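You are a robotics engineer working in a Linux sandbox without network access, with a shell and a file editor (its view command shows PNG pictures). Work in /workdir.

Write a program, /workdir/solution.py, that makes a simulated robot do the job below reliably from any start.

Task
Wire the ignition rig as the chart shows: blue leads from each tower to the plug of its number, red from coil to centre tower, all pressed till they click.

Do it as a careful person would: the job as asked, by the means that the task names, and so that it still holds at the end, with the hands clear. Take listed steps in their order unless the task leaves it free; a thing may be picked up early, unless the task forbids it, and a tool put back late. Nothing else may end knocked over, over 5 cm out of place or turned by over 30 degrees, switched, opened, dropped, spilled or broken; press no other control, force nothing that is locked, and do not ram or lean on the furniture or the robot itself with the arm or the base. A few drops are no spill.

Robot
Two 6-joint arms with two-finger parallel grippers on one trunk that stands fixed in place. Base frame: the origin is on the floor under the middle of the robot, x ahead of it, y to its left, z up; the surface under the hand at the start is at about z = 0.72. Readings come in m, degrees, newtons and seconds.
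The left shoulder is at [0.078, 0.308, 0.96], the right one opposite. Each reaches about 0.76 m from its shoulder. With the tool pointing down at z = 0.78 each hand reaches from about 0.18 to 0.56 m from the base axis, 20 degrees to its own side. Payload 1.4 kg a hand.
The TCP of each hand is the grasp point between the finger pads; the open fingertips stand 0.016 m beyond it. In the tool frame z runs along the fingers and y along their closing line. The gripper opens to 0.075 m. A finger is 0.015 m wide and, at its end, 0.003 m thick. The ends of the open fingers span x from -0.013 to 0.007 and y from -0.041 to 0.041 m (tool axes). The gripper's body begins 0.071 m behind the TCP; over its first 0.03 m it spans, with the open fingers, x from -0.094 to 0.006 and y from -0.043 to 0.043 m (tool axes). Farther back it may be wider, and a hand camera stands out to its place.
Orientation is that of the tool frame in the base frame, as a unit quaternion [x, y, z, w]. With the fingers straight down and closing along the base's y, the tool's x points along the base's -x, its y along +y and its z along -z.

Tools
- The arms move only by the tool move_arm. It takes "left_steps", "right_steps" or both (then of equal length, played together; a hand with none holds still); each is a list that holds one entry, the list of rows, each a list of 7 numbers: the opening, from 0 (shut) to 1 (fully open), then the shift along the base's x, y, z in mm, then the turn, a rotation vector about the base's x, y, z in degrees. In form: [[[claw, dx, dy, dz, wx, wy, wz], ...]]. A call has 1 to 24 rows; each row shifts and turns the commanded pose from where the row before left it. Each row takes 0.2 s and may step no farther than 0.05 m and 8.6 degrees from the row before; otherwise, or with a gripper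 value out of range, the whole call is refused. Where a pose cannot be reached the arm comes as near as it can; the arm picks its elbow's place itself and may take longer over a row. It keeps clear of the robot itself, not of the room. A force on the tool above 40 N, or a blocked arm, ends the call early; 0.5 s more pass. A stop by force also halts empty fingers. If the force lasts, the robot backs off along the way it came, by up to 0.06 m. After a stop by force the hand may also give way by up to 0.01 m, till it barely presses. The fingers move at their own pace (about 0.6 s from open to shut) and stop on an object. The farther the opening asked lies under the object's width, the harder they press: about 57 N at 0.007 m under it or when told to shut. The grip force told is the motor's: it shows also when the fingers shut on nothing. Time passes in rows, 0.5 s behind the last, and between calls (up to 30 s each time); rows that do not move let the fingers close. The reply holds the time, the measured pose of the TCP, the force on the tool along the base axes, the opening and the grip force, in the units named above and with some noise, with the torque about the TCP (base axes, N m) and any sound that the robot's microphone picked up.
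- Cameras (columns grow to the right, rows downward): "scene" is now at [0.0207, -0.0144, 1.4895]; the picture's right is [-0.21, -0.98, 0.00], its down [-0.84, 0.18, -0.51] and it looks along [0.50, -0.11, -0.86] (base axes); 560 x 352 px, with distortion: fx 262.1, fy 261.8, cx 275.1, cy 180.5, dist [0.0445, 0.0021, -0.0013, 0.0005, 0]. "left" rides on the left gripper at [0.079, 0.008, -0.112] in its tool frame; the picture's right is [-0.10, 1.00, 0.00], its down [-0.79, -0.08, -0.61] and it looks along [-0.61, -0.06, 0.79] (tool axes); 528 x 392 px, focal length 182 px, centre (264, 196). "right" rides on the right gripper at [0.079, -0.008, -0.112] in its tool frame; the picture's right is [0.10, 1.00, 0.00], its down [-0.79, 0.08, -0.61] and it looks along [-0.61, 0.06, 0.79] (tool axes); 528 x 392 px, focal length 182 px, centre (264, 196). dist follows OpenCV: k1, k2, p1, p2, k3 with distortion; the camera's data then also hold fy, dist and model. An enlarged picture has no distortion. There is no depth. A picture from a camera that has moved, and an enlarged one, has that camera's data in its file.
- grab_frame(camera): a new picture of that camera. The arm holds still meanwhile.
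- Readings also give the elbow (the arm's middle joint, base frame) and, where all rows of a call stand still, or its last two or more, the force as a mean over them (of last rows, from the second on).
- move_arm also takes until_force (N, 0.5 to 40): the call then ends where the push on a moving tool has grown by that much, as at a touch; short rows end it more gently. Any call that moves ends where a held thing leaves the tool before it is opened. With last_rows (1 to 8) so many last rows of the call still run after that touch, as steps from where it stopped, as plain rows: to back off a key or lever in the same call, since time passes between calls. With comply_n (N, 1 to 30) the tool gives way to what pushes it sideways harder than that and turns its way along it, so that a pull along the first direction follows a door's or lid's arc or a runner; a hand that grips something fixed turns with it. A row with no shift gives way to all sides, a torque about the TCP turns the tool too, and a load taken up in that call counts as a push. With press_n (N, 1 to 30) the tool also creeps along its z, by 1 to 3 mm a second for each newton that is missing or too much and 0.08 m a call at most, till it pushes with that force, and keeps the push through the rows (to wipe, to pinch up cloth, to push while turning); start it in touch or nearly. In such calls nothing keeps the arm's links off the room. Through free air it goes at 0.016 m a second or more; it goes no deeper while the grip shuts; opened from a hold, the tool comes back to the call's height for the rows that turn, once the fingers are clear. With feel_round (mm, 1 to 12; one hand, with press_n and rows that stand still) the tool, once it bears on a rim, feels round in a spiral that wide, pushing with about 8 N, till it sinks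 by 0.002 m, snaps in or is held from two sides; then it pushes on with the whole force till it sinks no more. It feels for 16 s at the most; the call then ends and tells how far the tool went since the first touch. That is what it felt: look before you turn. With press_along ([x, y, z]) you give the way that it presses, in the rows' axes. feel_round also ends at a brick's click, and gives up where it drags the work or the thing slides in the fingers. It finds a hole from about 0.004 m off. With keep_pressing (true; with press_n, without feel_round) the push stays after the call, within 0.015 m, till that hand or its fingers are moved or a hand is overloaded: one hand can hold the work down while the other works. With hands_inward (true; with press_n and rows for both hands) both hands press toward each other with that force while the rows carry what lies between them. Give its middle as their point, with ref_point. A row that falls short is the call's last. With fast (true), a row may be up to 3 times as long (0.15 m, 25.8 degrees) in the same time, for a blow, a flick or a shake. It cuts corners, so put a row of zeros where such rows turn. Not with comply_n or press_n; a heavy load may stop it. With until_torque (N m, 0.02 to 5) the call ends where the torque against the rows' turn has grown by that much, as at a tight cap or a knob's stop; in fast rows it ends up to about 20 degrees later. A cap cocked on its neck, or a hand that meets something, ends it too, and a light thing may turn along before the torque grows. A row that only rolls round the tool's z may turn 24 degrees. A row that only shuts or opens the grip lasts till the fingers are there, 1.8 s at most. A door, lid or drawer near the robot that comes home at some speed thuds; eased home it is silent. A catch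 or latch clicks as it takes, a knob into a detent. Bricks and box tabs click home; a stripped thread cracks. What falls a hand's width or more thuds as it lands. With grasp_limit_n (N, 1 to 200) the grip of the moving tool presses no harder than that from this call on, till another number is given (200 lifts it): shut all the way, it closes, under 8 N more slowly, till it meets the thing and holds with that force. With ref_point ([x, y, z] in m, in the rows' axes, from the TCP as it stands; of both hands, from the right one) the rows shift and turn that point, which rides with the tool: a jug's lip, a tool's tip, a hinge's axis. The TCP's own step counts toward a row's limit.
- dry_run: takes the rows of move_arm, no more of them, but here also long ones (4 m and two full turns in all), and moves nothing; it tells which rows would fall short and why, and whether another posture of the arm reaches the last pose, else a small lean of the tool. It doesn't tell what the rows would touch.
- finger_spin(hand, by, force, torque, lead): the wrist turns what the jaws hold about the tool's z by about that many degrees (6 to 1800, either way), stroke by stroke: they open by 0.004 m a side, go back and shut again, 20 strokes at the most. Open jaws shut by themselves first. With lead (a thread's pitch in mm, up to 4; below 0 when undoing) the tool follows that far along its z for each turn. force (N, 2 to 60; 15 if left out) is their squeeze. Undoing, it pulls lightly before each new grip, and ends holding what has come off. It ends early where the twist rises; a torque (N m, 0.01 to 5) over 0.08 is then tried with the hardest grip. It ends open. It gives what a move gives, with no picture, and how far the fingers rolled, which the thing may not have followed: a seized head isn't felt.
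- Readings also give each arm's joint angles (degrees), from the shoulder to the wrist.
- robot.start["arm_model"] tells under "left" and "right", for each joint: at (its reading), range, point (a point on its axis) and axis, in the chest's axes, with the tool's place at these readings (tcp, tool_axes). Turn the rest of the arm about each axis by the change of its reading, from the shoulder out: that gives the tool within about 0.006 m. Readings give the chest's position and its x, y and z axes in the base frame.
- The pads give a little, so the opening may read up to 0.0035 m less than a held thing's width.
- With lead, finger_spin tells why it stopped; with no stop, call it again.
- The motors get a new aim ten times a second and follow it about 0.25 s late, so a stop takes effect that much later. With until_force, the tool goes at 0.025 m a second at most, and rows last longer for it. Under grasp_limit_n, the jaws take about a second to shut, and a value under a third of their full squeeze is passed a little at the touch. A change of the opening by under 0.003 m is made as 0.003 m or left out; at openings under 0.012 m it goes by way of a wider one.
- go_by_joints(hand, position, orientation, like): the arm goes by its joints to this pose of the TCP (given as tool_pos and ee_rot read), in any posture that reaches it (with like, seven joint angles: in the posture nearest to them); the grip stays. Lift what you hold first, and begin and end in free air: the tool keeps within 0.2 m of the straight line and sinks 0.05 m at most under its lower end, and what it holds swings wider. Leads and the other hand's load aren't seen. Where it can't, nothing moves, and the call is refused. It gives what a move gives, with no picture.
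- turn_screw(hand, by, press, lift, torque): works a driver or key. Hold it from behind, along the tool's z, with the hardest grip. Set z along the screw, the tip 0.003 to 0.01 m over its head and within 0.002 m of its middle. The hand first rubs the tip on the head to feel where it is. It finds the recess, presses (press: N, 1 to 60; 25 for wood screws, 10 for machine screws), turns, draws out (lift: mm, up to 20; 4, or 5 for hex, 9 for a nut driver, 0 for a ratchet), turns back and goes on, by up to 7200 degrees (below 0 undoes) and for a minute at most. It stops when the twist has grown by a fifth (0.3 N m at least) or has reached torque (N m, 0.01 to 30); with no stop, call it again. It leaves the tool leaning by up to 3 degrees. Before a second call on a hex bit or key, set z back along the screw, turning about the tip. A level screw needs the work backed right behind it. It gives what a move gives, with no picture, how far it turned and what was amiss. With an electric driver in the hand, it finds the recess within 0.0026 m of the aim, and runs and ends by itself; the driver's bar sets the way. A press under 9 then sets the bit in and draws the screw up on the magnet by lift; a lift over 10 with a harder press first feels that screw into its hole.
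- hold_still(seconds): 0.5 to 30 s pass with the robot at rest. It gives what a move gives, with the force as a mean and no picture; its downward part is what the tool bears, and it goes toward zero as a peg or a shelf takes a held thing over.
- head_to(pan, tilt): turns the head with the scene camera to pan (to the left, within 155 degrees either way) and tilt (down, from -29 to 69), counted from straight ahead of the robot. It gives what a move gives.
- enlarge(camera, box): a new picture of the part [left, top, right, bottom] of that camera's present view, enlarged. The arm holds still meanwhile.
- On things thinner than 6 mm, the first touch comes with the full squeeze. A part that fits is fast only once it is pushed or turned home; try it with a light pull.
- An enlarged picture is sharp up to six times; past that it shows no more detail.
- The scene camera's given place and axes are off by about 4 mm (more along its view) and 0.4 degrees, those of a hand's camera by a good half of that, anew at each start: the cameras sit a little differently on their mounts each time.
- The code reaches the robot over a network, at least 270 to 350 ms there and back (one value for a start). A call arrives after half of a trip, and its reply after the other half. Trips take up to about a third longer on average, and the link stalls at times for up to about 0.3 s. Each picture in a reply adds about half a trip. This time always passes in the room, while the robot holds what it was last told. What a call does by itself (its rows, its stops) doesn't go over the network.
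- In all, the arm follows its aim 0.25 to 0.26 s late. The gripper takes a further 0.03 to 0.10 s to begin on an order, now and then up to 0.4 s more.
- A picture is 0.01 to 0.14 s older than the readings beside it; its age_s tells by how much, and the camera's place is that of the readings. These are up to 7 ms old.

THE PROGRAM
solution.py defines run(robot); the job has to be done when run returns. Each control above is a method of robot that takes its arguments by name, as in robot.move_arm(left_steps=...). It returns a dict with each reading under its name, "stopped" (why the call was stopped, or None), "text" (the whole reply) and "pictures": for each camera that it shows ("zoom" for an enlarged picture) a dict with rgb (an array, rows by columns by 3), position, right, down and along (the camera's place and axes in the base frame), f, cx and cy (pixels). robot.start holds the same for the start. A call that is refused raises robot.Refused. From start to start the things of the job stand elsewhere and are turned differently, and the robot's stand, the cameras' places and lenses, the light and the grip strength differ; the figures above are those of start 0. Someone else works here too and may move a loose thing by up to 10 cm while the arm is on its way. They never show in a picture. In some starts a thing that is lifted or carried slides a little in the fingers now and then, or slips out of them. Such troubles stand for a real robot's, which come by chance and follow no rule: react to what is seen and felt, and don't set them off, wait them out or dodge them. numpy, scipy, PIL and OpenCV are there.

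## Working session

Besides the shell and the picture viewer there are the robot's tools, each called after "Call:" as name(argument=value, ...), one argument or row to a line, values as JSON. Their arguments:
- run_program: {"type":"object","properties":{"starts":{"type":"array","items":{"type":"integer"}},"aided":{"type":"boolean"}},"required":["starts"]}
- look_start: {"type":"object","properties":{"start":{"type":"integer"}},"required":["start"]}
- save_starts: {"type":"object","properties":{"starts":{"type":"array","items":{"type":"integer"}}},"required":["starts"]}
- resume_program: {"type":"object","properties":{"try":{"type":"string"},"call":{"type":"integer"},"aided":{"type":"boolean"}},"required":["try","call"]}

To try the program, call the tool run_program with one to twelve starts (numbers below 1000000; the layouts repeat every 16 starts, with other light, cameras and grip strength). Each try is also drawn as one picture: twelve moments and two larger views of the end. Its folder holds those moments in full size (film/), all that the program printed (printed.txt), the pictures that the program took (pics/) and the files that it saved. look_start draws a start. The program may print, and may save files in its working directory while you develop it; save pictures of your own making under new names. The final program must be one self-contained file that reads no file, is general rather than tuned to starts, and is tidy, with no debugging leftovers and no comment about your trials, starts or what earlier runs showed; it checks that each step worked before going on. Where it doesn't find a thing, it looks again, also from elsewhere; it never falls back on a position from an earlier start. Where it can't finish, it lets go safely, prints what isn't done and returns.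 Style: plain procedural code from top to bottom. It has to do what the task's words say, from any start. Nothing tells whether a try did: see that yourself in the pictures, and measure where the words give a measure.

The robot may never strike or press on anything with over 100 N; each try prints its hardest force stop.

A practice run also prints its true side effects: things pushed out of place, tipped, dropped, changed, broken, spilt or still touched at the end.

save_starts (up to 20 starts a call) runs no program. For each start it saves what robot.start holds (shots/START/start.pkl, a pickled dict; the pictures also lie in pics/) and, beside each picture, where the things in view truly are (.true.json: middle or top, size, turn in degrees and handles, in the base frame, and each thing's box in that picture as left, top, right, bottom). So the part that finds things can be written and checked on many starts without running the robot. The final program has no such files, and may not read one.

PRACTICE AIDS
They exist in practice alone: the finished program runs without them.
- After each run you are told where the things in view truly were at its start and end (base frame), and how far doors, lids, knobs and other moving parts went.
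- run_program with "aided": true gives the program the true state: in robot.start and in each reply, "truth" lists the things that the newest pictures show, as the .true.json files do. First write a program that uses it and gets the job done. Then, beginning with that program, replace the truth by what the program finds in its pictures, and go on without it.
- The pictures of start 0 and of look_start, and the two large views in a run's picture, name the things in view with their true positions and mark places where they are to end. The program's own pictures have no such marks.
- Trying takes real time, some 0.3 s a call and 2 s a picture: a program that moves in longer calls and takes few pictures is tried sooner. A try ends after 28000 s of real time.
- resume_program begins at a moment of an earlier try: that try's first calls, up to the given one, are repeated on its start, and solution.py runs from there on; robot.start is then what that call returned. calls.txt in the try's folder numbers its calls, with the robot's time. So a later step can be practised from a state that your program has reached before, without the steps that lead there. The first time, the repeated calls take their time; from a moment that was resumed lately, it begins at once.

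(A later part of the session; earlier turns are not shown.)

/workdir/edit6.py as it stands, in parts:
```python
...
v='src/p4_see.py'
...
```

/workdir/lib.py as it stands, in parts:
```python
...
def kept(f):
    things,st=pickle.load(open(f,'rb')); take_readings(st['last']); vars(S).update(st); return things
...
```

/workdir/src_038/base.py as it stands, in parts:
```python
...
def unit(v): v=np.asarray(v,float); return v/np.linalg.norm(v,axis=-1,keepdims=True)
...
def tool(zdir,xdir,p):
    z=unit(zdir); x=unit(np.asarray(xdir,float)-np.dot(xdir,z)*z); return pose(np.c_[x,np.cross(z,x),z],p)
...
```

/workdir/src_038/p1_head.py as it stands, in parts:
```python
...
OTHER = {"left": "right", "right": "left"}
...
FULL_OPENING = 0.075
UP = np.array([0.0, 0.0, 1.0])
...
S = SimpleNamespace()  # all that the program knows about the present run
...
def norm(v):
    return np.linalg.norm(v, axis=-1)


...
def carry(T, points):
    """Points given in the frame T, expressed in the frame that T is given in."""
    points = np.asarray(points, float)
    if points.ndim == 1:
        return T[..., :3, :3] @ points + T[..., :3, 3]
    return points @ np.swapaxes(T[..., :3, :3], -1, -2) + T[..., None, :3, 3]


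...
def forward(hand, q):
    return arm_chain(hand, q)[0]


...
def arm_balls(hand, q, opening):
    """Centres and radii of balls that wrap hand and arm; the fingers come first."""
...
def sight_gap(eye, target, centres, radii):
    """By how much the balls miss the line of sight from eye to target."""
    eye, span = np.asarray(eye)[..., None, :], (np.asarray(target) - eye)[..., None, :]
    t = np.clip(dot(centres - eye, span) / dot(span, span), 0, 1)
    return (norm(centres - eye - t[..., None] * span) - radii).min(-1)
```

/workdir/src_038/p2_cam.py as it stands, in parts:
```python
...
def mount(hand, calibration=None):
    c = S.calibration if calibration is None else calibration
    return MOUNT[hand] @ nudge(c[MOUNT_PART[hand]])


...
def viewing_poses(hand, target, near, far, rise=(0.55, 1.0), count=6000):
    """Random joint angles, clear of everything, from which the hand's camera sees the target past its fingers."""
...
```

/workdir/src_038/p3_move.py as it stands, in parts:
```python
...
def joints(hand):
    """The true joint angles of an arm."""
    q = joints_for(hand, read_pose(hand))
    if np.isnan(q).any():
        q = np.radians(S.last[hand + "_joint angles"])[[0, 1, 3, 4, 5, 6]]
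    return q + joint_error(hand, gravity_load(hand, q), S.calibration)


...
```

```bash
cd /workdir; cat src/p9_seat.py src/dev_tail.py; cat src/e14.py
```

```text
# ---------------------------------------------------------------- pressing the boots in

PIN_LENGTH = PIN_TIP[2] - BARREL_BASE
HOVER = 0.022
PUSHES = (6, 11, 15, 19, 22, 25, 28, 31, 34, 36)  # newtons


def winding(T, toward):
    """By what angle a cable from the fingers toward a point misses the hand's body and the boot that they hold."""
    way = unit(((toward - T[..., :3, 3])[..., None, :] @ T[..., :3, :3])[..., 0, :])
    angles = np.radians(np.arange(50, 226, 12))
    return np.arccos((way[..., :1] * np.sin(angles) + way[..., 2:] * np.cos(angles)).max(-1).clip(-1, 1))


def cable_gaps(tools, boots):
    """What the cable between two boots has to spare: in its length, and in keeping off the tools that hold them."""
    ends = [carry(B, TAIL_END - [0.03, 0, 0]) for B in boots]
    gaps = [CABLE_LENGTH - 0.1 - norm(ends[0] - ends[1])]
    for T, end in zip(tools, ends[::-1]):
        gaps.append(0.04 * (winding(T, end) - 0.7))
        gaps.append(0.5 * (sight_gap(*ends, carry(T, HAND_BALLS[:, :3]), HAND_BALLS[:, 3]) - 0.015 - 0.3 * gaps[0]))
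    return gaps


def carrying(plan):
    """The gaps that the held boots and their cable need on a way."""
    def gaps(q):
        tools = [forward(hand, q[hand]) for hand in S.held]
        boots = [T @ held for T, held in zip(tools, S.held.values())]
        return ([bench_distance(carry(B, PIN_TIP)) - 0.025 for B in boots]
                + cable_gaps(tools, boots + [S.plugged[name] for name in plan.names if name in S.plugged]))
    return gaps


def strained():
    """Whether the cable pulls hard on the hands that hold its boots."""
    forces = [np.array(S.last[hand + "_force"]) for hand in S.held]
    return norm(forces[0] - forces[1]) > 30 and norm(forces).min() > 12 if len(forces) == 2 else any(norm(force) > 26 for force in forces)


def over_socket(hand, name, angle, height):
    """The tool's pose that has the pin's tip at a height over a socket."""
    return shifted(seated(name, angle), (PIN_LENGTH + height) * UP) @ inverse(S.held[hand])


def waiting_posture(hand, own, busy):
    """Where a hand can wait with its boot while the other works at the pose busy: cost and joint angles."""
    other, count = OTHER[hand], 6000
    shifts = S.random.normal(size=(count, 3)) * [0.08, 0.08, 0.05] + [0, 0.05 * SIDE[hand], 0.07]
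    turns = S.random.normal(0, 0.45, (count, 3))
    T = pose(rotation(turns) @ own[:3, :3], own[:3, 3] + shifts)
    q, low = joints_for(hand, T), shifted(busy, -HOVER * UP)
    spare, *clear = cable_gaps([T, low], [T @ S.held[hand], low @ S.held[other]])
    cost = (2 * norm(shifts) + 0.4 * norm(turns) + 60 * np.maximum(0.025 - spare, 0) + 12 * np.maximum(spare - 0.05, 0)
            + 60 * np.maximum(0.012 - np.array(clear), 0).sum(0)
            + 20 * np.maximum(0.12 - np.minimum(joint_room(hand, q), np.nan_to_num(q[:, 2]) - 0.35), 0)
            + 60 * np.maximum(0.05 - bench_distance(carry(T @ S.held[hand], PIN_TIP)), 0))
    index = np.argsort(cost)[:900]
    index = index[cost[index] < 20]
    if not len(index):
        return np.inf, np.full(6, np.nan)
    q, cost = q[index], cost[index]
    gaps = [room_gaps(hand, q, 0.01).min(1), strand_gap(hand, q, 0.01) + 0.015]
    for way in (busy, shifted(busy, -(HOVER + PIN_LENGTH) * UP), backed(shifted(busy, -HOVER * UP), 0.04)):
        posture = joints_for(other, way)
        if not np.isnan(posture).any():
            gaps.append(arms_gap(hand, q, 0.01, posture, RELEASE_OPENING))
    gap = np.min(gaps, 0)
    cost = cost + 80 * np.maximum(0.04 - gap, 0) + 99 * (gap < 0.01)
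    return cost.min(), q[cost.argmin()]


def bear(hand, point, aim, upright, forces):
    """Aim the soft joints so that a point of the tool exerts the forces, one to a row. Gives the new aim."""
    q = joints_for(hand, pose(upright, carry(read_pose(hand), point) - upright @ point))
    goals = forward(hand, q + np.asarray(forces) @ yielding(hand, q, point).T)
    if np.isnan(goals).any():
        return aim
    rows = 1 + int(norm(rotvec(goals[0, :3, :3] @ aim[:3, :3].T)) / 0.05)
    stopped = play({hand: list(between(aim, goals[0], np.arange(1, rows + 1) / rows)) + list(goals[1:])}, aim)
    return read_pose(hand) if stopped else goals[-1]


def pushing(force, rocking=0.0):
    """The forces of a push straight down; a sideways force that goes round once frees a pin that sticks."""
    return np.vstack([np.zeros(3), rocking * heading(np.linspace(0, 2 * np.pi, 7 if rocking else 0)), np.zeros((2, 3))]) - force * UP


def push_to_click(hand, point, aim, forces, limit):
    """Push harder step by step, till the click or till the force read passes the limit, and ease off. Gives whether it came."""
    clicks, start, upright = S.clicks, carry(read_pose(hand), point), read_pose(hand)[:3, :3]
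    for force in forces:
        aim = bear(hand, point, aim, upright, pushing(force, 2.0 * (force > 12)))
        gone = carry(read_pose(hand), point) - start
        say('   push', force, (gone * 1000).round(1), F(hand).round())
        if S.clicks > clicks or S.last["stopped"] or norm(S.last[hand + "_force"]) > limit or norm(gone[:2]) > 0.006 + 0.0004 * force:
            break
    bear(hand, point, aim, upright, pushing(0))
    return S.clicks > clicks


def pull_out(hand, name):
    """Draw the held boot up and clear of a socket, pulling harder while it sticks. Gives whether it came."""
    aim, tip, force = read_pose(hand), carry(S.held[hand], PIN_TIP), 0
    upright, height = aim[:3, :3], (carry(tool(hand), tip) - socket_place(name))[2]
    for _ in range(20):
        before, pops = height, S.pops
        aim = bear(hand, tip, aim, upright, pushing(-force))
        height = (carry(tool(hand), tip) - socket_place(name))[2]
        say('   pull', force, round(1000 * height, 1), F(hand).round(), opening(hand))
        if height > 0.0008 * force - 0.003 or not holds_boot(hand):
            break
        force = 5 if S.pops > pops or height > before + 0.012 else min(force + 4, 38)
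    bear(hand, tip, aim, upright, pushing(0))
    return holds_boot(hand) and height > -0.003 and not glide({hand: shifted(tool(hand), 0.03 * UP)}, 0.05)


def inched(hand, point, shifts):
    """Poses (as read) that shift a point of the tool by shoulder and elbow alone, as the soft wrist sticks in small moves."""
    now = read_pose(hand)
    q = np.tile(np.nan_to_num(joints_for(hand, now)), (len(shifts), 1))
    return forward(hand, reach_for(hand, q, carry(now, point) + shifts, point))


def inch(hand, point, shift):
    return play({hand: inched(hand, point, np.outer(eased(1 + int(norm(shift) / 0.005)), shift))})


def pin_view(hand, hole):
    return look(hand, np.vstack([hole, carry(tool(hand) @ S.held[hand], np.array([PIN_TIP, TAIL_END, BOOT_TOP]))]), 0.017)


def sight_pin(hand, colour, hole, reach):
    """Find the held boot's pin anew, and a socket's hole in the same picture. Gives the hole, or None."""
    view = pin_view(hand, hole)
    shift, share = centre_pin(view, colour, tool(hand) @ S.held[hand])
    B = shifted(tool(hand) @ S.held[hand], shift * (share > 0.55))
    S.held[hand] = inverse(tool(hand)) @ B
    found, score = find_hole(view, hole, reach, [B])
    keep('pin', view, B, found)
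    say('   pin', ((carry(B, PIN_TIP) - found) * 1000).round(1), 'read', ((carry(B, PIN_TIP) - hole) * 1000).round(1), round(score, 2), round(share, 2))
    return found if score > 0.3 else None


def pin_miss(view, B, hole):
    """By how much a pin that has been set down missed the hole, or None where its tip has gone in behind the near rim."""
    found, score = find_hole(view, hole, 0.007, [B])
    tip, centre = carry(B, PIN_TIP), found if score > 0.3 else hole
    sight = unit(tip - view.T[:3, 3])
    miss, ahead = tip - centre - sight * (tip - centre)[2] / sight[2], unit(sight * [1, 1, 0])
    beyond, aside = -dot(miss, ahead), norm(np.cross(miss, ahead))
    rim = centre - 0.0041 * ahead + np.outer([-0.0006, 0, 0.0006], np.cross(UP, ahead))
    on_rim = sample(colours(view)["yellow"], project(view, rim)).mean() > 0.5
    hidden = sample(colours(view)["yellow"], project(view, tip + 0.0007 * unit(B[:3, 2] - sight * dot(sight, B[:3, 2])))) < 0.5
    lined_up = beyond > (0.002 if hidden else 0.003) and aside < 0.002
    sunk = (tip - hole)[2] < -0.0075 and hidden and (lined_up or score < 0.3)
    keep('pin', view, B, found)
    say('   land u %.1f v %.1f z %.1f' % (1000 * dot(miss, ahead), 1000 * np.cross(ahead, miss)[2], 1000 * (tip - centre)[2]), round(score, 2), 'brass %.1f' % (not hidden), ((tip - hole) * 1000).round(1), 'rim' * int(on_rim), 'cover %.0f' % (100 * cable_over(view, hole, [B])))
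    return None if norm((tip - hole)[:2]) < 0.0065 and (sunk or (lined_up and not on_rim)) else miss


def enter(hand, name, plan):
    """Steer the held pin over a socket and set it down, till it goes in. Gives the hole's place and the arm's aim, or None."""
    hole, seen, landings = socket_place(name), False, 0
    bias = 0.001 * unit((camera_now(hand)[:3, 3] - hole) * [1, 1, 0])
    for step in range(20):
        found = sight_pin(hand, plan.colour, hole, 0.006 if seen else 0.012)
        if found is not None:
            hole, seen = found, True
        if landings == 6 or (step >= 2 and not seen) or not holds_boot(hand):
            break
        tip = carry(S.held[hand], PIN_TIP)
        way = hole + bias - carry(tool(hand), tip)
        if seen and way[2] > -0.012 and norm(way[:2]) < 0.0035:
            path = inched(hand, tip, np.vstack([way * [1, 1, 0.3], way * [1, 1, 0.7], way, way - 0.003 * UP]))
            if play({hand: path}):
                break
            upright = path[-1][:3, :3]
            aim = bear(hand, tip, path[-1], upright, np.vstack([np.outer([-2, -4], UP), pushing(min(7 + 1.5 * landings, 11), 1.5)]))
            view, B = pin_view(hand, hole), tool(hand) @ S.held[hand]
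            miss, covered = pin_miss(view, B, hole), cable_over(view, hole, [B]) > 0.035 * 1.5 ** plan.covered
            if miss is None and not covered:
                return hole, aim
            bear(hand, tip, aim, upright, pushing(0))
            if covered:
                say('COVERED')
                plan.covered += 1
                break
            bias, landings = bias - 0.45 * miss / max(norm(miss) / 0.0045, 1), landings + 1
            way = np.maximum(hole - carry(tool(hand), tip), 0) * UP + 0.002 * UP
        if inch(hand, tip, way + 0.007 * UP):
            break
    return None


def shut_empty(hand):
    """Shut the fingers on nothing, drawing farther back as long as they catch something. They stay open otherwise."""
    for _ in range(2):
        if opening(hand) > 0.002:
            set_grip(hand, 0.0)
        if opening(hand) < 0.002:
            return True
        say('   caught', opening(hand))
        let_go(hand, TAKE_OPENING, 0.03)
    return False


def pressing_pose(hand, name, B):
    """The best way to set a corner of the shut fingertips on a boot's top: its cost, the tool's pose and the corner."""
    leans, tilts = (a.ravel() for a in np.meshgrid(np.radians([-30, -15, 0, 15, 30]), np.radians([12, 20, 30])))
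    R = seated(name, HEADINGS)[:, None, :3, :3] @ turn(0, leans) @ turn(1, -tilts)
    corners = np.broadcast_to(np.c_[0 * leans + 0.004, 0.0025 * np.sign(leans), 0 * leans + 0.016], R.shape[:-1])
    T = pose(R, carry(B, BOOT_TOP) - dot(R, corners[..., None, :]))
    q = np.nan_to_num(joints_for(hand, T))
    gap = arms_gap(hand, q, 0.0, joints(OTHER[hand]), opening(OTHER[hand]))
    cost = (pressing_costs(hand, T, corners, 0.0) + 5 * leans ** 2 + 0.5 * norm(q - joints(hand)) + 80 * np.maximum(0.035 - gap, 0)
            + S.random.uniform(0, 0.3, gap.shape))
    return cost.min(), T.reshape(-1, 4, 4)[cost.argmin()], corners.reshape(-1, 3)[cost.argmin()]


def press_home(hand, name, colour, B):
    """Press a boot that stands in its socket home with the shut fingertips.

    Gives whether it clicked, or None where the boot is not there.
    """
    cost, T, corner = pressing_pose(hand, name, B)
    say('press', name, round(cost, 1))
    shut_empty(hand)
    if cost > 50 or not travel({hand: joints_for(hand, shifted(T, 0.035 * UP))}, 0.1) or not shut_empty(hand):
        return False
    glide({hand: shifted(T, 0.015 * UP)}, 0.05)
    clicked = False
    for step in range(8):
        views = boot_views(hand, B, 0.016)
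        spread = np.array([0.002 if step else 0.004] * 2 + [0.002, 0.06, 0.06, 0.15])
        found, shares, _ = fit_boot(views, colour, B, spread, spread)
        keep('hand', views, found)
        if shares.max() < 0.25 and max(find_hole(view, socket_place(name), 0.007)[1] for view in views) > 0.45:
            say('   top gone', shares.round(2))
            clicked = None
            break
        if shares[0] > 0.17:
            sight = found[:3, 3] - views[0].T[:3, 3]
            B = shifted(found, sight * (B[2, 3] - found[2, 3]) / sight[2])
        way = carry(B, BOOT_TOP) - carry(tool(hand), corner)
        say('   top', shares.round(2), (-way * 1000).round(1))
        if way[2] > -0.009 and norm(way[:2]) < 0.002 + 0.0004 * step:
            path = inched(hand, corner, np.outer(eased(4), way - 0.004 * UP))
            clicked = not play({hand: path}) and push_to_click(hand, corner, path[-1], PUSHES, 37)
            break
        if inch(hand, corner, way + max(-way[2] - 0.008, 0.005) * UP):
            break
    glide({hand: shifted(T, 0.035 * UP)}, 0.06)
    return clicked


def insert(hand, name, angle, plan):
    """Put the held boot's pin into a socket and press till it clicks. Gives whether it did."""
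    for _ in range(2):
        T, clicks = over_socket(hand, name, angle, HOVER), S.clicks
        if glide({hand: T}, 0.05) or not holds_boot(hand) or strained():
            return False
        settle(hand, T, carry(S.held[hand], PIN_TIP), 0.005, 2)
        say('   hover', np.degrees(rotvec(tool(hand)[:3, :3] @ T[:3, :3].T)).round(1), F(hand).round(), 'q3 %.0f' % np.degrees(joints(hand)[2]))
        hole, aim = enter(hand, name, plan) or (None, None)
        say('ENTER', aim is not None)
        if aim is not None:
            tip = carry(S.held[hand], PIN_TIP)
            can_press = pressing_pose(hand, name, seated(name, angle))[0] < 50
            clicked = push_to_click(hand, tip, aim, PUSHES[1:5 if can_press else None], 28 if can_press else 36) or S.clicks > clicks
            offset = carry(tool(hand), tip) - hole
            say('   eased', clicked, (offset * 1000).round(1), F(hand).round())
            if clicked or (offset[2] < -0.0065 and norm(offset[:2]) < 0.0075):
                let_go(hand, RELEASE_OPENING, 0.06)
                B = shifted(seated(name, angle), max(PIN_LENGTH + offset[2], 0.003) * UP)
                for _ in range(3):
                    if clicked is False:
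                        clicked = press_home(hand, name, plan.colour, B)
                if clicked is False:
                    draw_out([hand], name, shifted(seated(name, angle), 0.003 * UP))
                return bool(clicked)
        if not pull_out(hand, name) or not measure_grip(hand, plan.colour, 0.0012) or aim is None:
            break
    return False


def approach(plan, best):
    """Bring one held boot over its socket; the other hand, if it holds one too, waits nearby. Gives the hand and whether it got there."""
    hover = {hand: over_socket(hand, best.sockets[hand], best.angles[hand], HOVER) for hand in S.held}
    first = {hand: 0.4 * hand_costs(plan, hand)[0, best.index[0], way] for hand, way in zip(SIDE, best.index[1:])}
    for hand in best.anew:
        hover[hand] = shifted(seated(best.sockets[hand], best.angles[hand]), 0.07 * UP) @ GRIPS[grip_costs(plan, hand).argmin()]
    stops = S.stops
    for most_lack in (0.005, 0.007, 0.012, 0.02) if len(S.held) == 2 else (0.02,):
        hand, goals = next(iter(S.held)), {}
        if len(S.held) == 2:
            waits = {hand: waiting_posture(hand, hover[hand], hover[OTHER[hand]]) for hand in SIDE}
            hand = max(SIDE, key=lambda hand: (hand not in best.anew, waits[hand][0] + first[hand]))
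            goals[OTHER[hand]] = waits[OTHER[hand]][1]
            first[hand] -= 2
            say('waits', {h: round(w[0], 1) for h, w in waits.items()})
        goals[hand] = joints_for(hand, shifted(hover[hand], 0.015 * UP))
        arrived = travel(goals, 0.12, carrying(plan), most_lack)
        if arrived or S.stops > stops:
            break
    return hand, arrived


def seat_boot(plan):
    """Press in one of the held boots, or let go of one where both are held too awkwardly."""
    best = best_seating(plan)
    share, angles = best.sockets, best.angles
    if len(best.anew) == 2:
        say('both anew')
        let_go(S.random.choice(best.anew), TAKE_OPENING, STAND_OFF)
        return
    hand, arrived = approach(plan, best)
    name, covered = share[hand], plan.covered
    say('seat', hand, name, {h: np.degrees(t).round() for h, t in angles.items()}, 'cost %.1f' % best.cost, np.degrees(rotvec(S.held[hand][:3, :3].T)).round())
    if arrived and not strained() and holds_boot(hand) and measure_grip(hand, plan.colour, 0.0012):
        cost = heading_costs(plan)
        if cost[best.index] > cost.min() + 2 or hand in best_seating(plan).anew:
            return
        if insert(hand, name, angles[hand], plan):
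            S.plugged[name], plan.regrips, plan.covered = seated(name, angles[hand]), 0, 0
            rest(hand)
            return
    say('seat failed', arrived, strained(), [F(h).round() for h in S.held])
    apart = off_heading(angles[hand])
    plan.failed[name] += 1 + 4 * (apart < 0.9) if plan.covered > covered else 3 + 5 * (apart < 0.4)
    if hand not in S.held:
        rest(hand)
    elif strained() and (not retrace() or strained()):
        let_go(hand, TAKE_OPENING, STAND_OFF)

# ================= development only
import pickle, os, time, sys, glob
np.set_printoptions(precision=4, suppress=True, linewidth=200)
_call = call
LIMIT = 1e9
class Enough(Exception): pass
DEV = SimpleNamespace(n=0, log=[], t0=time.process_time())
def call(name, **arguments):
    if S.last['time_s'] > LIMIT: say('TIME'); raise Enough()
    r = _call(name, **arguments); DEV.n += 1
    if r.get('stopped'): say('STOP', r['stopped'].split('hand)')[-1][:70])
    known = ('left', 'right', 'time_s', 'chest', 'head', 'stopped', 'text', 'pictures', 'truth')
    extra = {a: b for a, b in r.items() if not a.startswith(known + ('stops so',)) and 'times' not in a and a != 'taken'}
    if extra: say(str(extra)[:200])
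    if r.get('stopped') and 'blocked' in r['stopped']: keep('blocked')
    return r
def say(*a):
    import re
    t = re.sub(r'np\.\w+\(([^)]*)\)', r'\1', ' '.join(str(x) for x in a)).replace("'", '')
    print('[%d %.0fs cpu%.0f]' % (DEV.n, S.last['time_s'], time.process_time() - DEV.t0), t, flush=True, file=open('log.txt', 'a'))
def checkpoint(tag='', **more):
    d = {k: v for k, v in vars(S).items() if k != 'robot'}; d['last'] = {a: b for a, b in S.last.items() if a != 'pictures'}
    pickle.dump((d, more), open('ck_%04d%s.pkl' % (DEV.n, tag), 'wb')); say('checkpoint', tag)
def restore(robot, path):
    d, more = pickle.load(open(glob.glob('/workdir/runs/' + path + '*.pkl')[0], 'rb')); vars(S).update(d); S.robot = robot
    DEV.n = int(path.split('ck_')[1][:4])
    return more
def savelog(): pickle.dump(DEV.log, open('log.pkl', 'wb'))
def auto(robot):
    for f in sorted(glob.glob('/workdir/runs/*/ck_*.pkl'), reverse=True):
        d, more = pickle.load(open(f, 'rb'))
        if abs(d['last']['time_s'] - robot.start['time_s']) < 3 and all(np.allclose(d['last'][h + '_tool_pos'], robot.start[h + '_tool_pos'], atol=6e-4) for h in SIDE):
            S.pops = S.stops = S.tangles = 0; S.in_the_way = np.zeros((0, 3)); vars(S).update(d); S.robot = robot; take_readings(robot.start); DEV.n = int(f.split('ck_')[1][:4]); print('restored', f)
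            return more
    raise RuntimeError('no checkpoint')
def keep(tag, *things):
    def strip(x):
        if isinstance(x, (list, tuple)): return type(x)(strip(y) for y in x)
        if isinstance(x, SimpleNamespace): return SimpleNamespace(**{k: v for k, v in vars(x).items() if k != 'colours'})
        return x
    st = {k: v for k, v in vars(S).items() if k not in ('robot', 'scene', 'hand_view')}; st['last'] = {a: b for a, b in S.last.items() if a != 'pictures'}
    pickle.dump((strip(things), st), open('keep_%04d_%s.pkl' % (DEV.n, tag), 'wb'))
def F(h): return np.array(S.last.get(h + '_mean force', S.last[h + '_force']))
_wire = wire
def wire(names, colour):
    import traceback
    for _ in range(4):
        try: return _wire(names, colour)
        except Enough: raise
        except Exception:
            say('CRASH', traceback.format_exc()[-900:]); DEV.crashes = getattr(DEV, 'crashes', 0) + 1
            if DEV.crashes > 2: raise Enough()
    return False
_run = run
def run(robot):
    try:
        if robot.start['time_s'] > 1:
            more = auto(robot)
            if ONE: wire(more['names'], colour_at(more['names'][0]))
            else: wire_all()
            rest(*SIDE)
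        else: _run(robot)
    except Enough: pass
    print('plugged', len(S.plugged), 'time', int(S.last['time_s']), 'calls', DEV.n)
ONE = False
ONE = False
LIMIT = 4500
```

```bash
cd /workdir; cat src/p2_cam.py | sed -n 1,298p | grep -n "^def \|^[A-Z_]* =" ; grep -n "^def \|^[A-Z_]* =" src/p4_see.py; cat lib.py; cat t108.py; sed -n '/^def viewing_poses/,/^def /p' src/p2_cam.py; sed -n '/^def cable_over/,/^def /p' src/p4_see.py
```

```text
6:SCENE_PART = slice(4, 10)
7:OFFSETS = {"left": slice(10, 16), "right": slice(28, 34)}
8:GIVE = {"left": slice(16, 22), "right": slice(34, 40)}
9:MOUNT_PART = {"left": slice(22, 28), "right": slice(40, 46)}
10:USUAL_GIVE = np.array([0.0, 0.0012, 0.001, 0.006, 0.009, 0.005])
11:CALIBRATION_SPREAD = np.r_[0.05, 0.05, 0.002, 0.1, 0.004, 0.004, 0.006, [0.006] * 3,
13:SCENE_PLAY = np.r_[[0.0002] * 3, [0.0003] * 3]
14:JOINT_PLAY = np.array([0.003, 0.002, 0.002, 0.0026, 0.0026, 0.003])
15:MOUNT = {hand: frame([-0.6094, -0.06 * s, 0.7906], np.array([-0.098 * s, 0.9952, 0.0]), [0.0795, 0.0078 * s, -0.1116])
19:def rig_pose(calibration=None):
24:def to_rig(points):
29:def socket_place(name):
33:def mount(hand, calibration=None):
38:def joint_error(hand, load, calibration):
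42:def camera_pose(view, calibration, play=np.zeros(6)):
49:def make_view(camera, picture):
63:def project(view, points, T=None):
69:def depth(view, points):
73:def rays(view, pixels):
78:def at_height(view, pixels, z):
83:def inside(view, pixels, border=0):
87:def sample(image, pixels, outside=0.0):
96:def camera_now(camera):
102:def look(camera, points, margin, most=6.0):
120:def in_sight(camera, point):
128:def dark_holes(view):
148:def pair_up(pixels, holes, tolerance):
155:def slopes(function, x, step=1e-5):
160:def update_calibration(measure, noise, extra_spread):
181:def register(view, search=0.02, least=5):
218:def rig_guess(view):
239:def find_rig():
265:def point_head(pan, tilt):
270:def viewing_poses(hand, target, near, far, rise=(0.55, 1.0), count=6000):
283:def calibrate_arm(hand):
6:PIN_TIP = np.array([0.0, 0.0, 0.028])
7:PIN_MIDDLE = np.array([0.0, 0.0, 0.02])
8:TAIL_END = np.array([-0.023, 0.0, -0.0045])
9:BOOT_TOP = np.array([0.0, 0.0, -0.012])
10:BARREL_BASE = 0.012
11:PITCH = 0.00025  # of the grid on which a socket's top is searched
15:def rings(axis, through, profile):
23:BOOT_PARTS = (
28:OUTLINE_COLOUR = np.concatenate([[colour] * count for colour, _, count in BOOT_PARTS])
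31:def spread_directions(count):
37:def colours(view):
50:def boot_outline(sight):
72:SIGHTS = spread_directions(400)
73:OUTLINES = [np.array(part) for part in zip(*map(boot_outline, SIGHTS))]
76:def outline_match(view, colour, poses, outline, reach):
90:def likely_boots(views, colour, poses, count):
103:def fit_boot(views, colour, start, spread, trust=None, pivot=np.zeros(3)):
129:def brass_rays(view):
137:def colour_near(views, places, kind, reach):
147:def find_pins(views, colour, region):
168:def ring_templates(scale):
176:RING_SCALES = np.linspace(0.944, 1.056, 9)
177:RINGS = [ring_templates(scale) for scale in RING_SCALES]
180:def peak(score, within):
186:def beside_boots(view, boots):
195:def cable_over(view, hole, boots=()):
201:def find_hole(view, guess, reach, boots=()):
219:def centre_pin(view, colour, B):
230:def boot_views(hand, B, margin):
import pickle,glob,json,sys,time,os
for _f in sorted(glob.glob('/workdir/src/p[1-9]_*.py')): exec(compile(open(_f).read(),_f,'exec'))
np.set_printoptions(precision=4,suppress=True,linewidth=200)
def state(path):
    d,more=pickle.load(open(glob.glob('/workdir/runs/'+path+'*.pkl')[0],'rb')); take_readings(d['last']); vars(S).update(d); return more
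def pic(f,cam):
    f=glob.glob('/workdir/runs/'+f+'*.png')[0]
    c=json.load(open(f[:-4]+'.json')); c['rgb']=cv2.imread(f)[...,::-1].copy(); return make_view(cam,c)
def draw_boot(view,T,k=2,half=0.04,size=400,im=None):
    pts,nr,sh=boot_outline(unit(T[:3,3]-view.T[:3,3])@T[:3,:3])
    c=project(view,T[:3,3]); k=size/(2*half*view.f/depth(view,T[:3,3]))
    M=np.array([[k,0,size/2-k*c[0]],[0,k,size/2-k*c[1]]])
    im=cv2.warpAffine(view.rgb,M,(size,size),flags=cv2.INTER_CUBIC)
    im=(255*(im/255.)**0.7).astype(np.uint8)
    for p,cl in zip(project(view,carry(T,pts[sh])),OUTLINE_COLOUR[sh]):
        u=M@np.r_[p,1]; cv2.circle(im,(int(u[0]*8),int(u[1]*8)),9,[(0,255,0),(255,0,255),(255,255,0)][cl],-1,cv2.LINE_AA,3)
    return im
def sheet(ims,cols,out='/workdir/v/a.png',labels=None):
    h=max(i.shape[0] for i in ims); w=max(i.shape[1] for i in ims); rows=-(-len(ims)//cols)
    M=np.zeros((rows*h,cols*w,3),np.uint8)
    for n,i in enumerate(ims):
        i=i.copy()
        if labels: cv2.putText(i,str(labels[n]),(3,14),0,0.45,(255,255,0),1,cv2.LINE_AA)
        M[n//cols*h:n//cols*h+i.shape[0],n%cols*w:n%cols*w+i.shape[1]]=i
    cv2.imwrite(out,M[...,::-1])
PAL=[(255,255,0),(0,255,0),(255,0,255),(0,255,255),(255,128,0),(255,255,255),(128,255,128),(255,128,128),(0,0,0)]
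def draw_lines(view,lines):
    im=view.rgb.copy()
    for n,l in enumerate(lines):
        u=project(view,l); cv2.polylines(im,[(u*8).astype(np.int32)],False,PAL[n%9],1,cv2.LINE_AA,3)
        for e in (0,-1): cv2.circle(im,tuple(u[e].astype(int)),3,PAL[n%9],1)
        cv2.putText(im,'%d'%(len(l)*6-6),tuple(u[len(u)//2].astype(int)+3),0,0.4,PAL[n%9],1,cv2.LINE_AA)
    return im
def F(h): return np.array(S.last[h+"_force"])
def kept(f):
    things,st=pickle.load(open(f,'rb')); take_readings(st['last']); vars(S).update(st); return things
def keep(*a): pass
def say(*a):
    if os.environ.get("SAY"): print(*a)
# replay scan_lead on kept air views: run:start:call
from lib import *
import lib
ims=[];lab=[]
for a in sys.argv[1:]:
    r,s,n=a.split(':')
    views,holder,colour=kept(f'runs/{r}_start{s}/keep_{int(n):04d}_air.pkl')
    lib.views_of_lead=lambda *a: views
    got={}
    _own=own_length
    def own(views,colour,line,known):
        L=_own(views,colour,line,known); got.setdefault('l',[]).append((line,L)); return L
    lib.own_length=own
    boots,points,tangled=scan_lead(holder,colour,0.1)
    lib.own_length=_own
    lines=[l for l,L in got.get('l',[]) if len(l)>1]
    eyes=np.array([v.T[:3,3] for v in views]); print(a,tangled,len(boots),[int(L*1000) for l,L in got.get('l',[])],'eyes apart',norm(eyes[:3]-np.roll(eyes[:3],1,0)).round(2))
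    for v in views:
        im=draw_lines(v,lines); ims.append((255*(cv2.resize(im,(380,282),interpolation=cv2.INTER_AREA)/255.)**0.7).astype(np.uint8)); lab.append(a+v.camera[0])
    ims+=[0*ims[-1]]*(-len(ims)%4); lab+=['']*(-len(lab)%4)
sheet(ims,4,labels=lab)
def viewing_poses(hand, target, near, far, rise=(0.55, 1.0), count=6000):
    """Random joint angles, clear of everything, from which the hand's camera sees the target past its fingers."""
    up = S.random.uniform(*rise, (count, 1))
    away = heading(S.random.uniform(0, 2 * np.pi, count)) * np.sqrt(1 - up * up) + up * UP
    eye = target + away * S.random.uniform(near, far, (count, 1))
    sight = frame(-away, S.random.normal(size=(count, 3)), eye)
    sight = sight @ pose(turn(0, -S.random.uniform(0.38, 0.52, count)), np.zeros(3))
    q = joints_for(hand, sight @ inverse(mount(hand)))
    q = q[joint_room(hand, q) > 0.08][:400]
    clear = room_gaps(hand, q, FULL_OPENING).min(-1) > 0.055
    return q[clear & (arms_gap(hand, q, FULL_OPENING, joints(OTHER[hand]), FULL_OPENING) > 0.05)]


def calibrate_arm(hand):
def cable_over(view, hole, boots=()):
    """How much of a socket's top a picture shows covered by blue cable, beside the boots."""
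    disc = np.vstack([radius * heading(np.arange(0, 2 * np.pi, 0.0005 / radius)) for radius in np.arange(0.0005, 0.009, 0.0005)])
    return sample(beside_boots(view, boots) * (colours(view)["blue"] > 0.4), project(view, hole + disc + 0.003 * UP)).mean()


def find_hole(view, guess, reach, boots=()):
```

```bash
cd /workdir; python3 t108.py 038:60:1196 038:62:358 038:62:1613 038:63:2094
```

```text
038:60:1196 True 2 [288, 186, 0, 90, 54, 90, 0, 0, 0, 0, 6, 0, 24] eyes apart [0.16 0.16 0.2 ]
038:62:358 True 1 [252, 0, 240, 114, 0, 54, 0, 6, 30] eyes apart [0.04 0.   0.04]
038:62:1613 True 1 [312, 60, 36, 66, 0, 54, 18, 42, 0, 192, 90, 204, 48, 240, 216, 204, 96, 150, 0, 96, 222, 6, 30, 306, 0, 6, 120, 0, 0, 12, 0] eyes apart [0.01 0.   0.01]
038:63:2094 True 1 [276, 0, 6, 192, 120, 66, 66, 54, 36] eyes apart [0.18 0.17 0.22]
```

View /workdir/v/a.png

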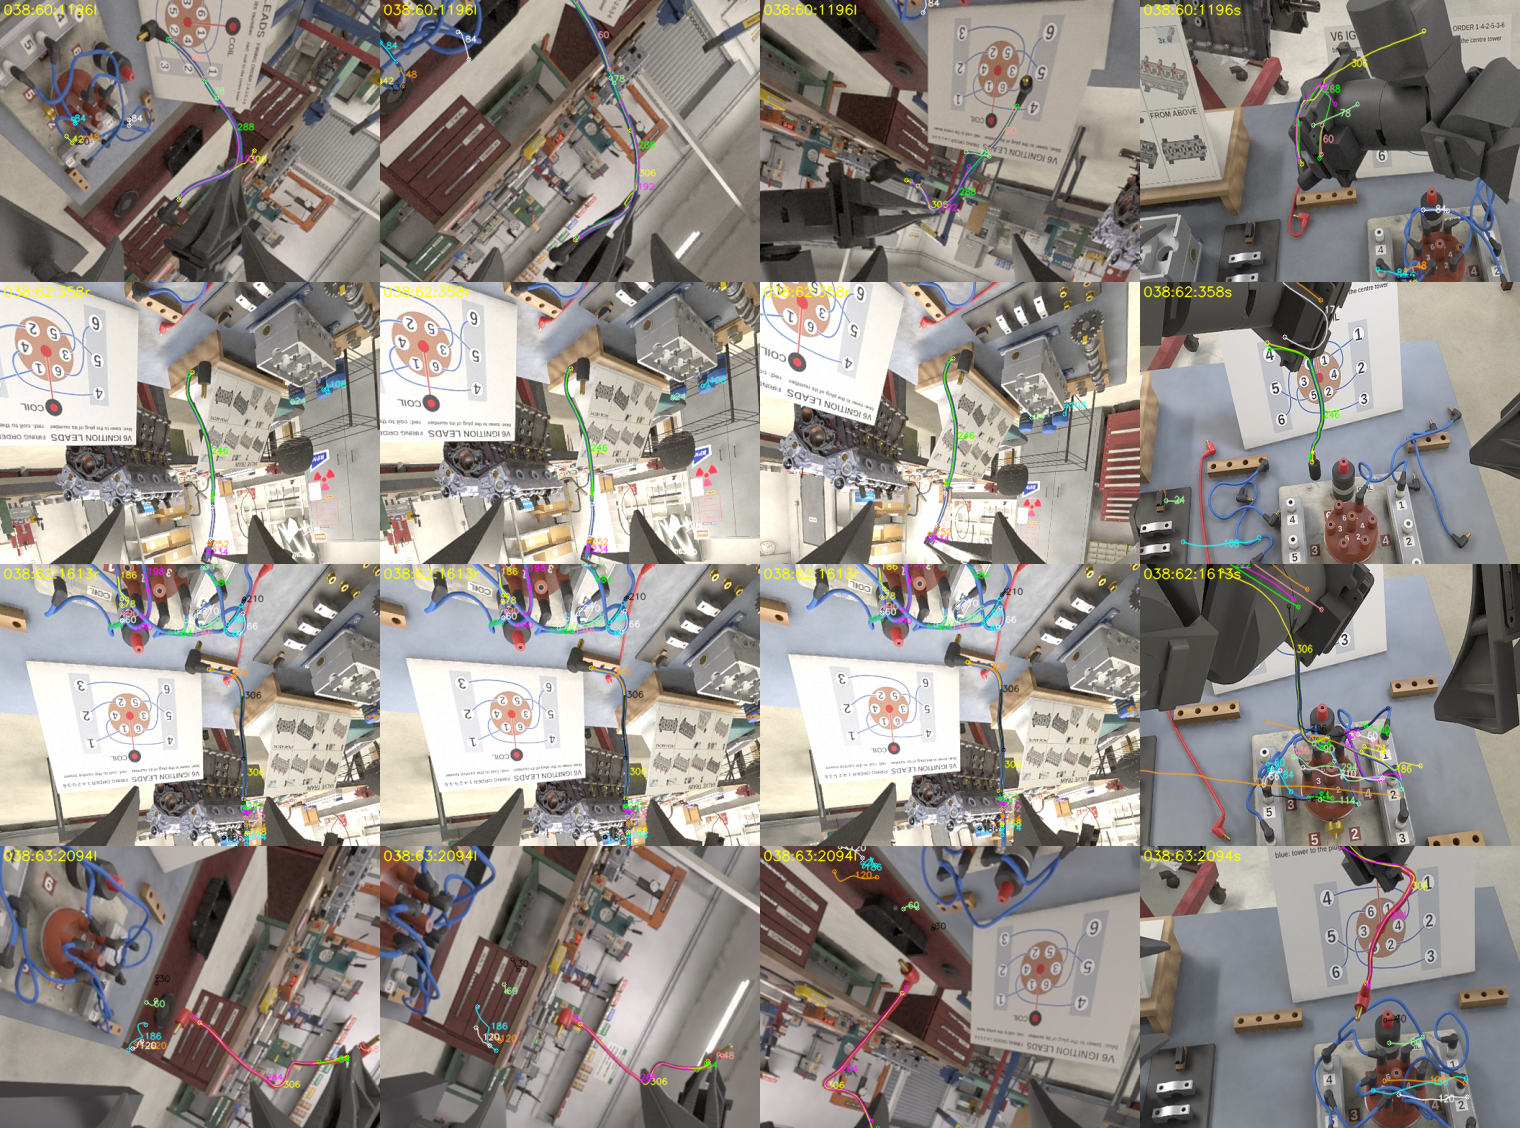

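```bash
cd /workdir; cat > t109.py <<'E'
from lib import *
rows=[]
for f in sorted(glob.glob('runs/038_start*/keep_*_air.pkl')):
    views,holder,colour=kept(f)
    eyes=np.array([v.T[:3,3] for v in views if v.camera!='scene'])
    d=[norm(a-b) for a,b in combinations(eyes,2)]
    rows.append((f[14:16],f[-12:-8],holder,holder in S.held,len(views),np.round(sorted(d),2),tool(holder)[:3,3].round(2)))
print(len(rows))
for r in rows:
    if len(r[5])<3 or r[5][0]<0.08: print(*r)
E
python3 t109.py; grep -h -c "scan" runs/038_start*/log.txt | tr '\n' ' '; for s in 60 61 62 63 64 65 66 67 68 69 70 71; do grep -H "scan.*tangled" runs/038_start$s/log.txt | sed 's/runs.038_start//; s/.log.txt//' | cut -c1-150; done
```

```text
425
61 1399 left False 4 [0.   0.12 0.12] [ 0.39 -0.08  1.21]
62 0083 left False 4 [0.07 0.07 0.14] [ 0.38 -0.04  1.2 ]
62 0358 left True 4 [0.   0.04 0.04] [ 0.4  -0.02  1.28]
62 0928 right False 1 [] [0.38 0.01 1.15]
62 1106 right True 1 [] [ 0.37 -0.    1.28]
62 1613 left True 4 [0.   0.   0.01] [ 0.37 -0.04  1.27]
63 1465 left False 1 [] [ 0.47 -0.09  1.2 ]
63 1588 right True 1 [] [0.4  0.05 1.27]
64 2233 left False 4 [0.01 0.06 0.07] [ 0.39 -0.08  1.22]
64 2428 right True 1 [] [ 0.45 -0.1   1.13]
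64 2431 right True 1 [] [ 0.44 -0.1   1.13]
64 2434 right True 1 [] [ 0.45 -0.09  1.15]
65 0236 right False 1 [] [0.34 0.11 1.21]
65 0892 left False 4 [0.   0.07 0.07] [ 0.37 -0.06  1.2 ]
65 0931 right True 1 [] [0.38 0.03 1.27]
66 0138 right False 4 [0.05 0.06 0.1 ] [0.41 0.11 1.21]
66 1625 right False 4 [0. 0. 0.] [0.4  0.11 1.2 ]
67 0731 left False 1 [] [ 0.38 -0.12  1.19]
67 1891 right False 4 [0.02 0.08 0.08] [0.34 0.03 1.21]
68 0134 right True 4 [0.05 0.06 0.08] [0.37 0.11 1.31]
68 1884 right True 1 [] [0.41 0.14 1.22]
69 0683 left False 1 [] [ 0.41 -0.11  1.23]
26 37 37 32 26 33 37 25 27 33 42 58 60:[1196 2383s cpu317] scan [(0.62, 306), (0.58, 288)] [288, 186, 90, 54, 90, 6, 24] tangled
61:[708 1383s cpu218] scan [(0.78, 306)] [246] tangled
62:[358 696s cpu89] scan [(0.92, 252)] [252, 240, 114, 54, 6, 30] tangled
62:[1613 3210s cpu472] scan [(0.93, 306)] [312, 60, 36, 66, 54, 18, 42, 192, 90, 204, 48, 240, 216, 204, 96, 150, 96, 222, 6, 30, 306, 120, 12] tangle
63:[2094 4021s cpu596] scan [(0.67, 306)] [276, 6, 192, 120, 66, 66, 54, 36] tangled
64:[1973 3437s cpu302] scan [(0.86, 306)] [312, 162, 42] tangled
64:[2233 3976s cpu376] scan [(0.61, 306)] [222, 270, 96, 216, 174, 252, 114, 240, 270, 36, 36] tangled
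65:[397 895s cpu98] scan [(0.72, 114), (0.5, 168), (0.83, 306)] [120, 150, 234, 132, 72] tangled
66:[77 184s cpu10] scan [(0.73, 198), (0.75, 306)] [204, 312, 36, 144, 96, 114] tangled
66:[138 324s cpu21] scan [(0.83, 306), (0.59, 276)] [306, 66, 168, 48] tangled
66:[324 894s cpu182] scan [(0.74, 258), (0.76, 270)] [258, 12, 144] tangled
66:[584 1371s cpu242] scan [(0.83, 306), (0.51, 216), (0.58, 216)] [294, 192] tangled
66:[684 1589s cpu271] scan [(0.53, 288), (0.46, 288)] [174, 294, 12] tangled
66:[1392 2935s cpu439] scan [(0.74, 288), (0.61, 306)] [288, 312, 66, 36] tangled
66:[1625 3389s cpu479] scan [(0.74, 306)] [312, 12, 114, 6, 6, 72, 144, 6, 36, 6] tangled
67:[1891 3624s cpu357] scan [(0.7, 306)] [312, 36, 42, 276, 24, 42, 72, 66, 102] tangled
68:[1613 3084s cpu408] scan [(0.66, 96)] [102, 108] tangled
68:[1662 3214s cpu423] scan [(0.72, 294), (0.76, 300)] [288, 60] tangled
68:[1809 3570s cpu449] scan [(0.72, 306), (0.93, 288)] [306, 186, 54, 72, 90, 6, 18] tangled
71:[348 777s cpu89] scan [(0.5, 306)] [300] tangled
```

```bash
cd /workdir; cat > t110.py <<'E'
from lib import *
for a in sys.argv[1:]:
    s,n=a.split(':')
    views,holder,colour=kept(f'runs/038_start{s}/keep_{int(n):04d}_air.pkl')
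    top=tool(holder)[:3,3]; held=tool(holder)@S.held[holder] if holder in S.held else None
    middle=(top if held is None else carry(held,[-.07,0,0]))-(0.08 if held is None else .19)*UP
    hand=OTHER[holder]; out=[]
    for near,far,rise,cnt,g in ((.34,.44,(-.3,.5),14000,.15),(.34,.44,(-.3,.5),60000,.15),(.27,.44,(-.5,.75),40000,.15),(.27,.44,(-.5,.75),40000,.11),(.24,.5,(-.6,.85),40000,.10)):
        o=viewing_poses(hand,middle,near,far,rise,cnt); n0=len(o)
        o=o[sight_gap(middle+.05*UP,middle-.15*UP,*arm_balls(hand,o,FULL_OPENING))>g]
        eyes=(forward(hand,o)@mount(hand))[:,:3,3]; sides=unit(eyes-middle)
        hid=sight_gap(eyes,middle,*arm_balls(holder,joints(holder),0.01))<.03 if len(o) else []
        out.append('%d/%d/%d %.2f'%(n0,len(o),len(o)-np.sum(hid),norm(sides[:,None]-sides).max() if len(o) else 0))
    print(a,holder,middle.round(2),out)
E
python3 t110.py 61:1399 62:358 62:928 62:1106 62:1613 63:1465 63:1588 64:2233 64:2428 65:236 65:892 65:931 66:1625 67:731 67:1891 68:1884 69:683 60:1196 63:2094
```

```text
61:1399 left [ 0.39 -0.08  1.13] ['3/3/3 0.30', '17/17/17 0.57', '187/82/82 1.06', '210/208/201 1.27', '179/166/165 1.41']
62:358 left [ 0.36 -0.06  1.07] ['7/7/7 0.46', '35/35/35 0.78', '295/119/119 0.99', '299/292/292 1.32', '277/237/237 1.33']
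62:928 right [0.38 0.01 1.07] ['75/75/75 0.89', '295/295/295 0.96', '235/137/137 1.19', '254/254/254 1.28', '221/218/218 1.34']
62:1106 right [0.33 0.03 1.09] ['0/0/0 0.00', '0/0/0 0.00', '256/73/73 1.02', '234/229/229 1.21', '286/238/238 1.31']
62:1613 left [ 0.35 -0.09  1.05] ['0/0/0 0.00', '1/1/1 0.00', '196/30/30 0.95', '208/202/202 1.07', '234/193/193 1.32']
63:1465 left [ 0.47 -0.09  1.12] ['193/193/193 1.13', '254/254/254 1.10', '241/177/171 1.22', '216/216/213 1.45', '244/233/230 1.50']
63:1588 right [0.36 0.08 1.07] ['1/1/1 0.00', '11/11/11 0.44', '290/66/66 0.95', '284/264/264 1.23', '288/221/221 1.33']
64:2233 left [ 0.39 -0.08  1.14] ['0/0/0 0.00', '3/3/3 0.18', '244/116/116 1.13', '252/252/252 1.30', '225/217/217 1.27']
64:2428 right [ 0.42 -0.05  0.92] ['248/248/248 1.16', '243/243/243 1.09', '225/168/168 1.48', '241/239/239 1.43', '221/211/211 1.65']
65:236 right [0.34 0.11 1.13] ['0/0/0 0.00', '0/0/0 0.00', '10/0/0 0.00', '13/13/13 0.66', '58/49/49 1.06']
65:892 left [ 0.37 -0.06  1.12] ['1/1/1 0.00', '5/5/5 0.32', '241/91/91 1.08', '237/233/233 1.23', '202/187/186 1.32']
65:931 right [0.35 0.07 1.07] ['2/2/2 0.21', '1/1/1 0.00', '303/48/48 0.96', '282/259/259 1.35', '275/194/194 1.24']
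66:1625 right [0.4  0.11 1.12] ['1/1/1 0.00', '10/10/10 0.32', '172/87/86 1.17', '172/172/170 1.18', '142/133/133 1.17']
67:731 left [ 0.38 -0.12  1.11] ['0/0/0 0.00', '0/0/0 0.00', '140/20/20 0.91', '165/159/159 1.16', '204/178/178 1.30']
67:1891 right [0.34 0.03 1.13] ['1/1/1 0.00', '6/6/6 0.51', '270/102/102 1.07', '288/287/287 1.24', '227/212/211 1.25']
68:1884 right [0.37 0.17 1.03] ['0/0/0 0.00', '0/0/0 0.00', '106/6/6 0.61', '121/107/107 1.13', '224/158/158 1.29']
69:683 left [ 0.41 -0.11  1.15] ['2/2/2 0.13', '6/6/6 0.31', '205/110/110 1.10', '198/198/197 1.25', '185/176/174 1.26']
60:1196 right [0.42 0.06 1.11] ['61/61/61 0.95', '267/267/267 0.97', '225/132/131 1.28', '258/258/257 1.37', '213/204/202 1.43']
63:2094 right [0.41 0.01 1.06] ['300/300/300 1.10', '290/290/290 1.05', '272/183/183 1.21', '268/264/264 1.48', '275/243/243 1.41']
```

```bash
cd /workdir; python3 t108.py 038:61:708 038:64:1973 038:68:1809 038:71:348
```

```text
038:61:708 True 1 [246, 0] eyes apart [0.2  0.18 0.23]
038:64:1973 True 1 [312, 162, 0, 0, 42] eyes apart [0.12 0.17 0.17]
038:68:1809 True 2 [306, 0, 0, 186, 54, 72, 90, 6, 18] eyes apart [0.22 0.2  0.33]
038:71:348 True 1 [300, 0, 0, 0] eyes apart [0.25 0.27 0.28]
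```

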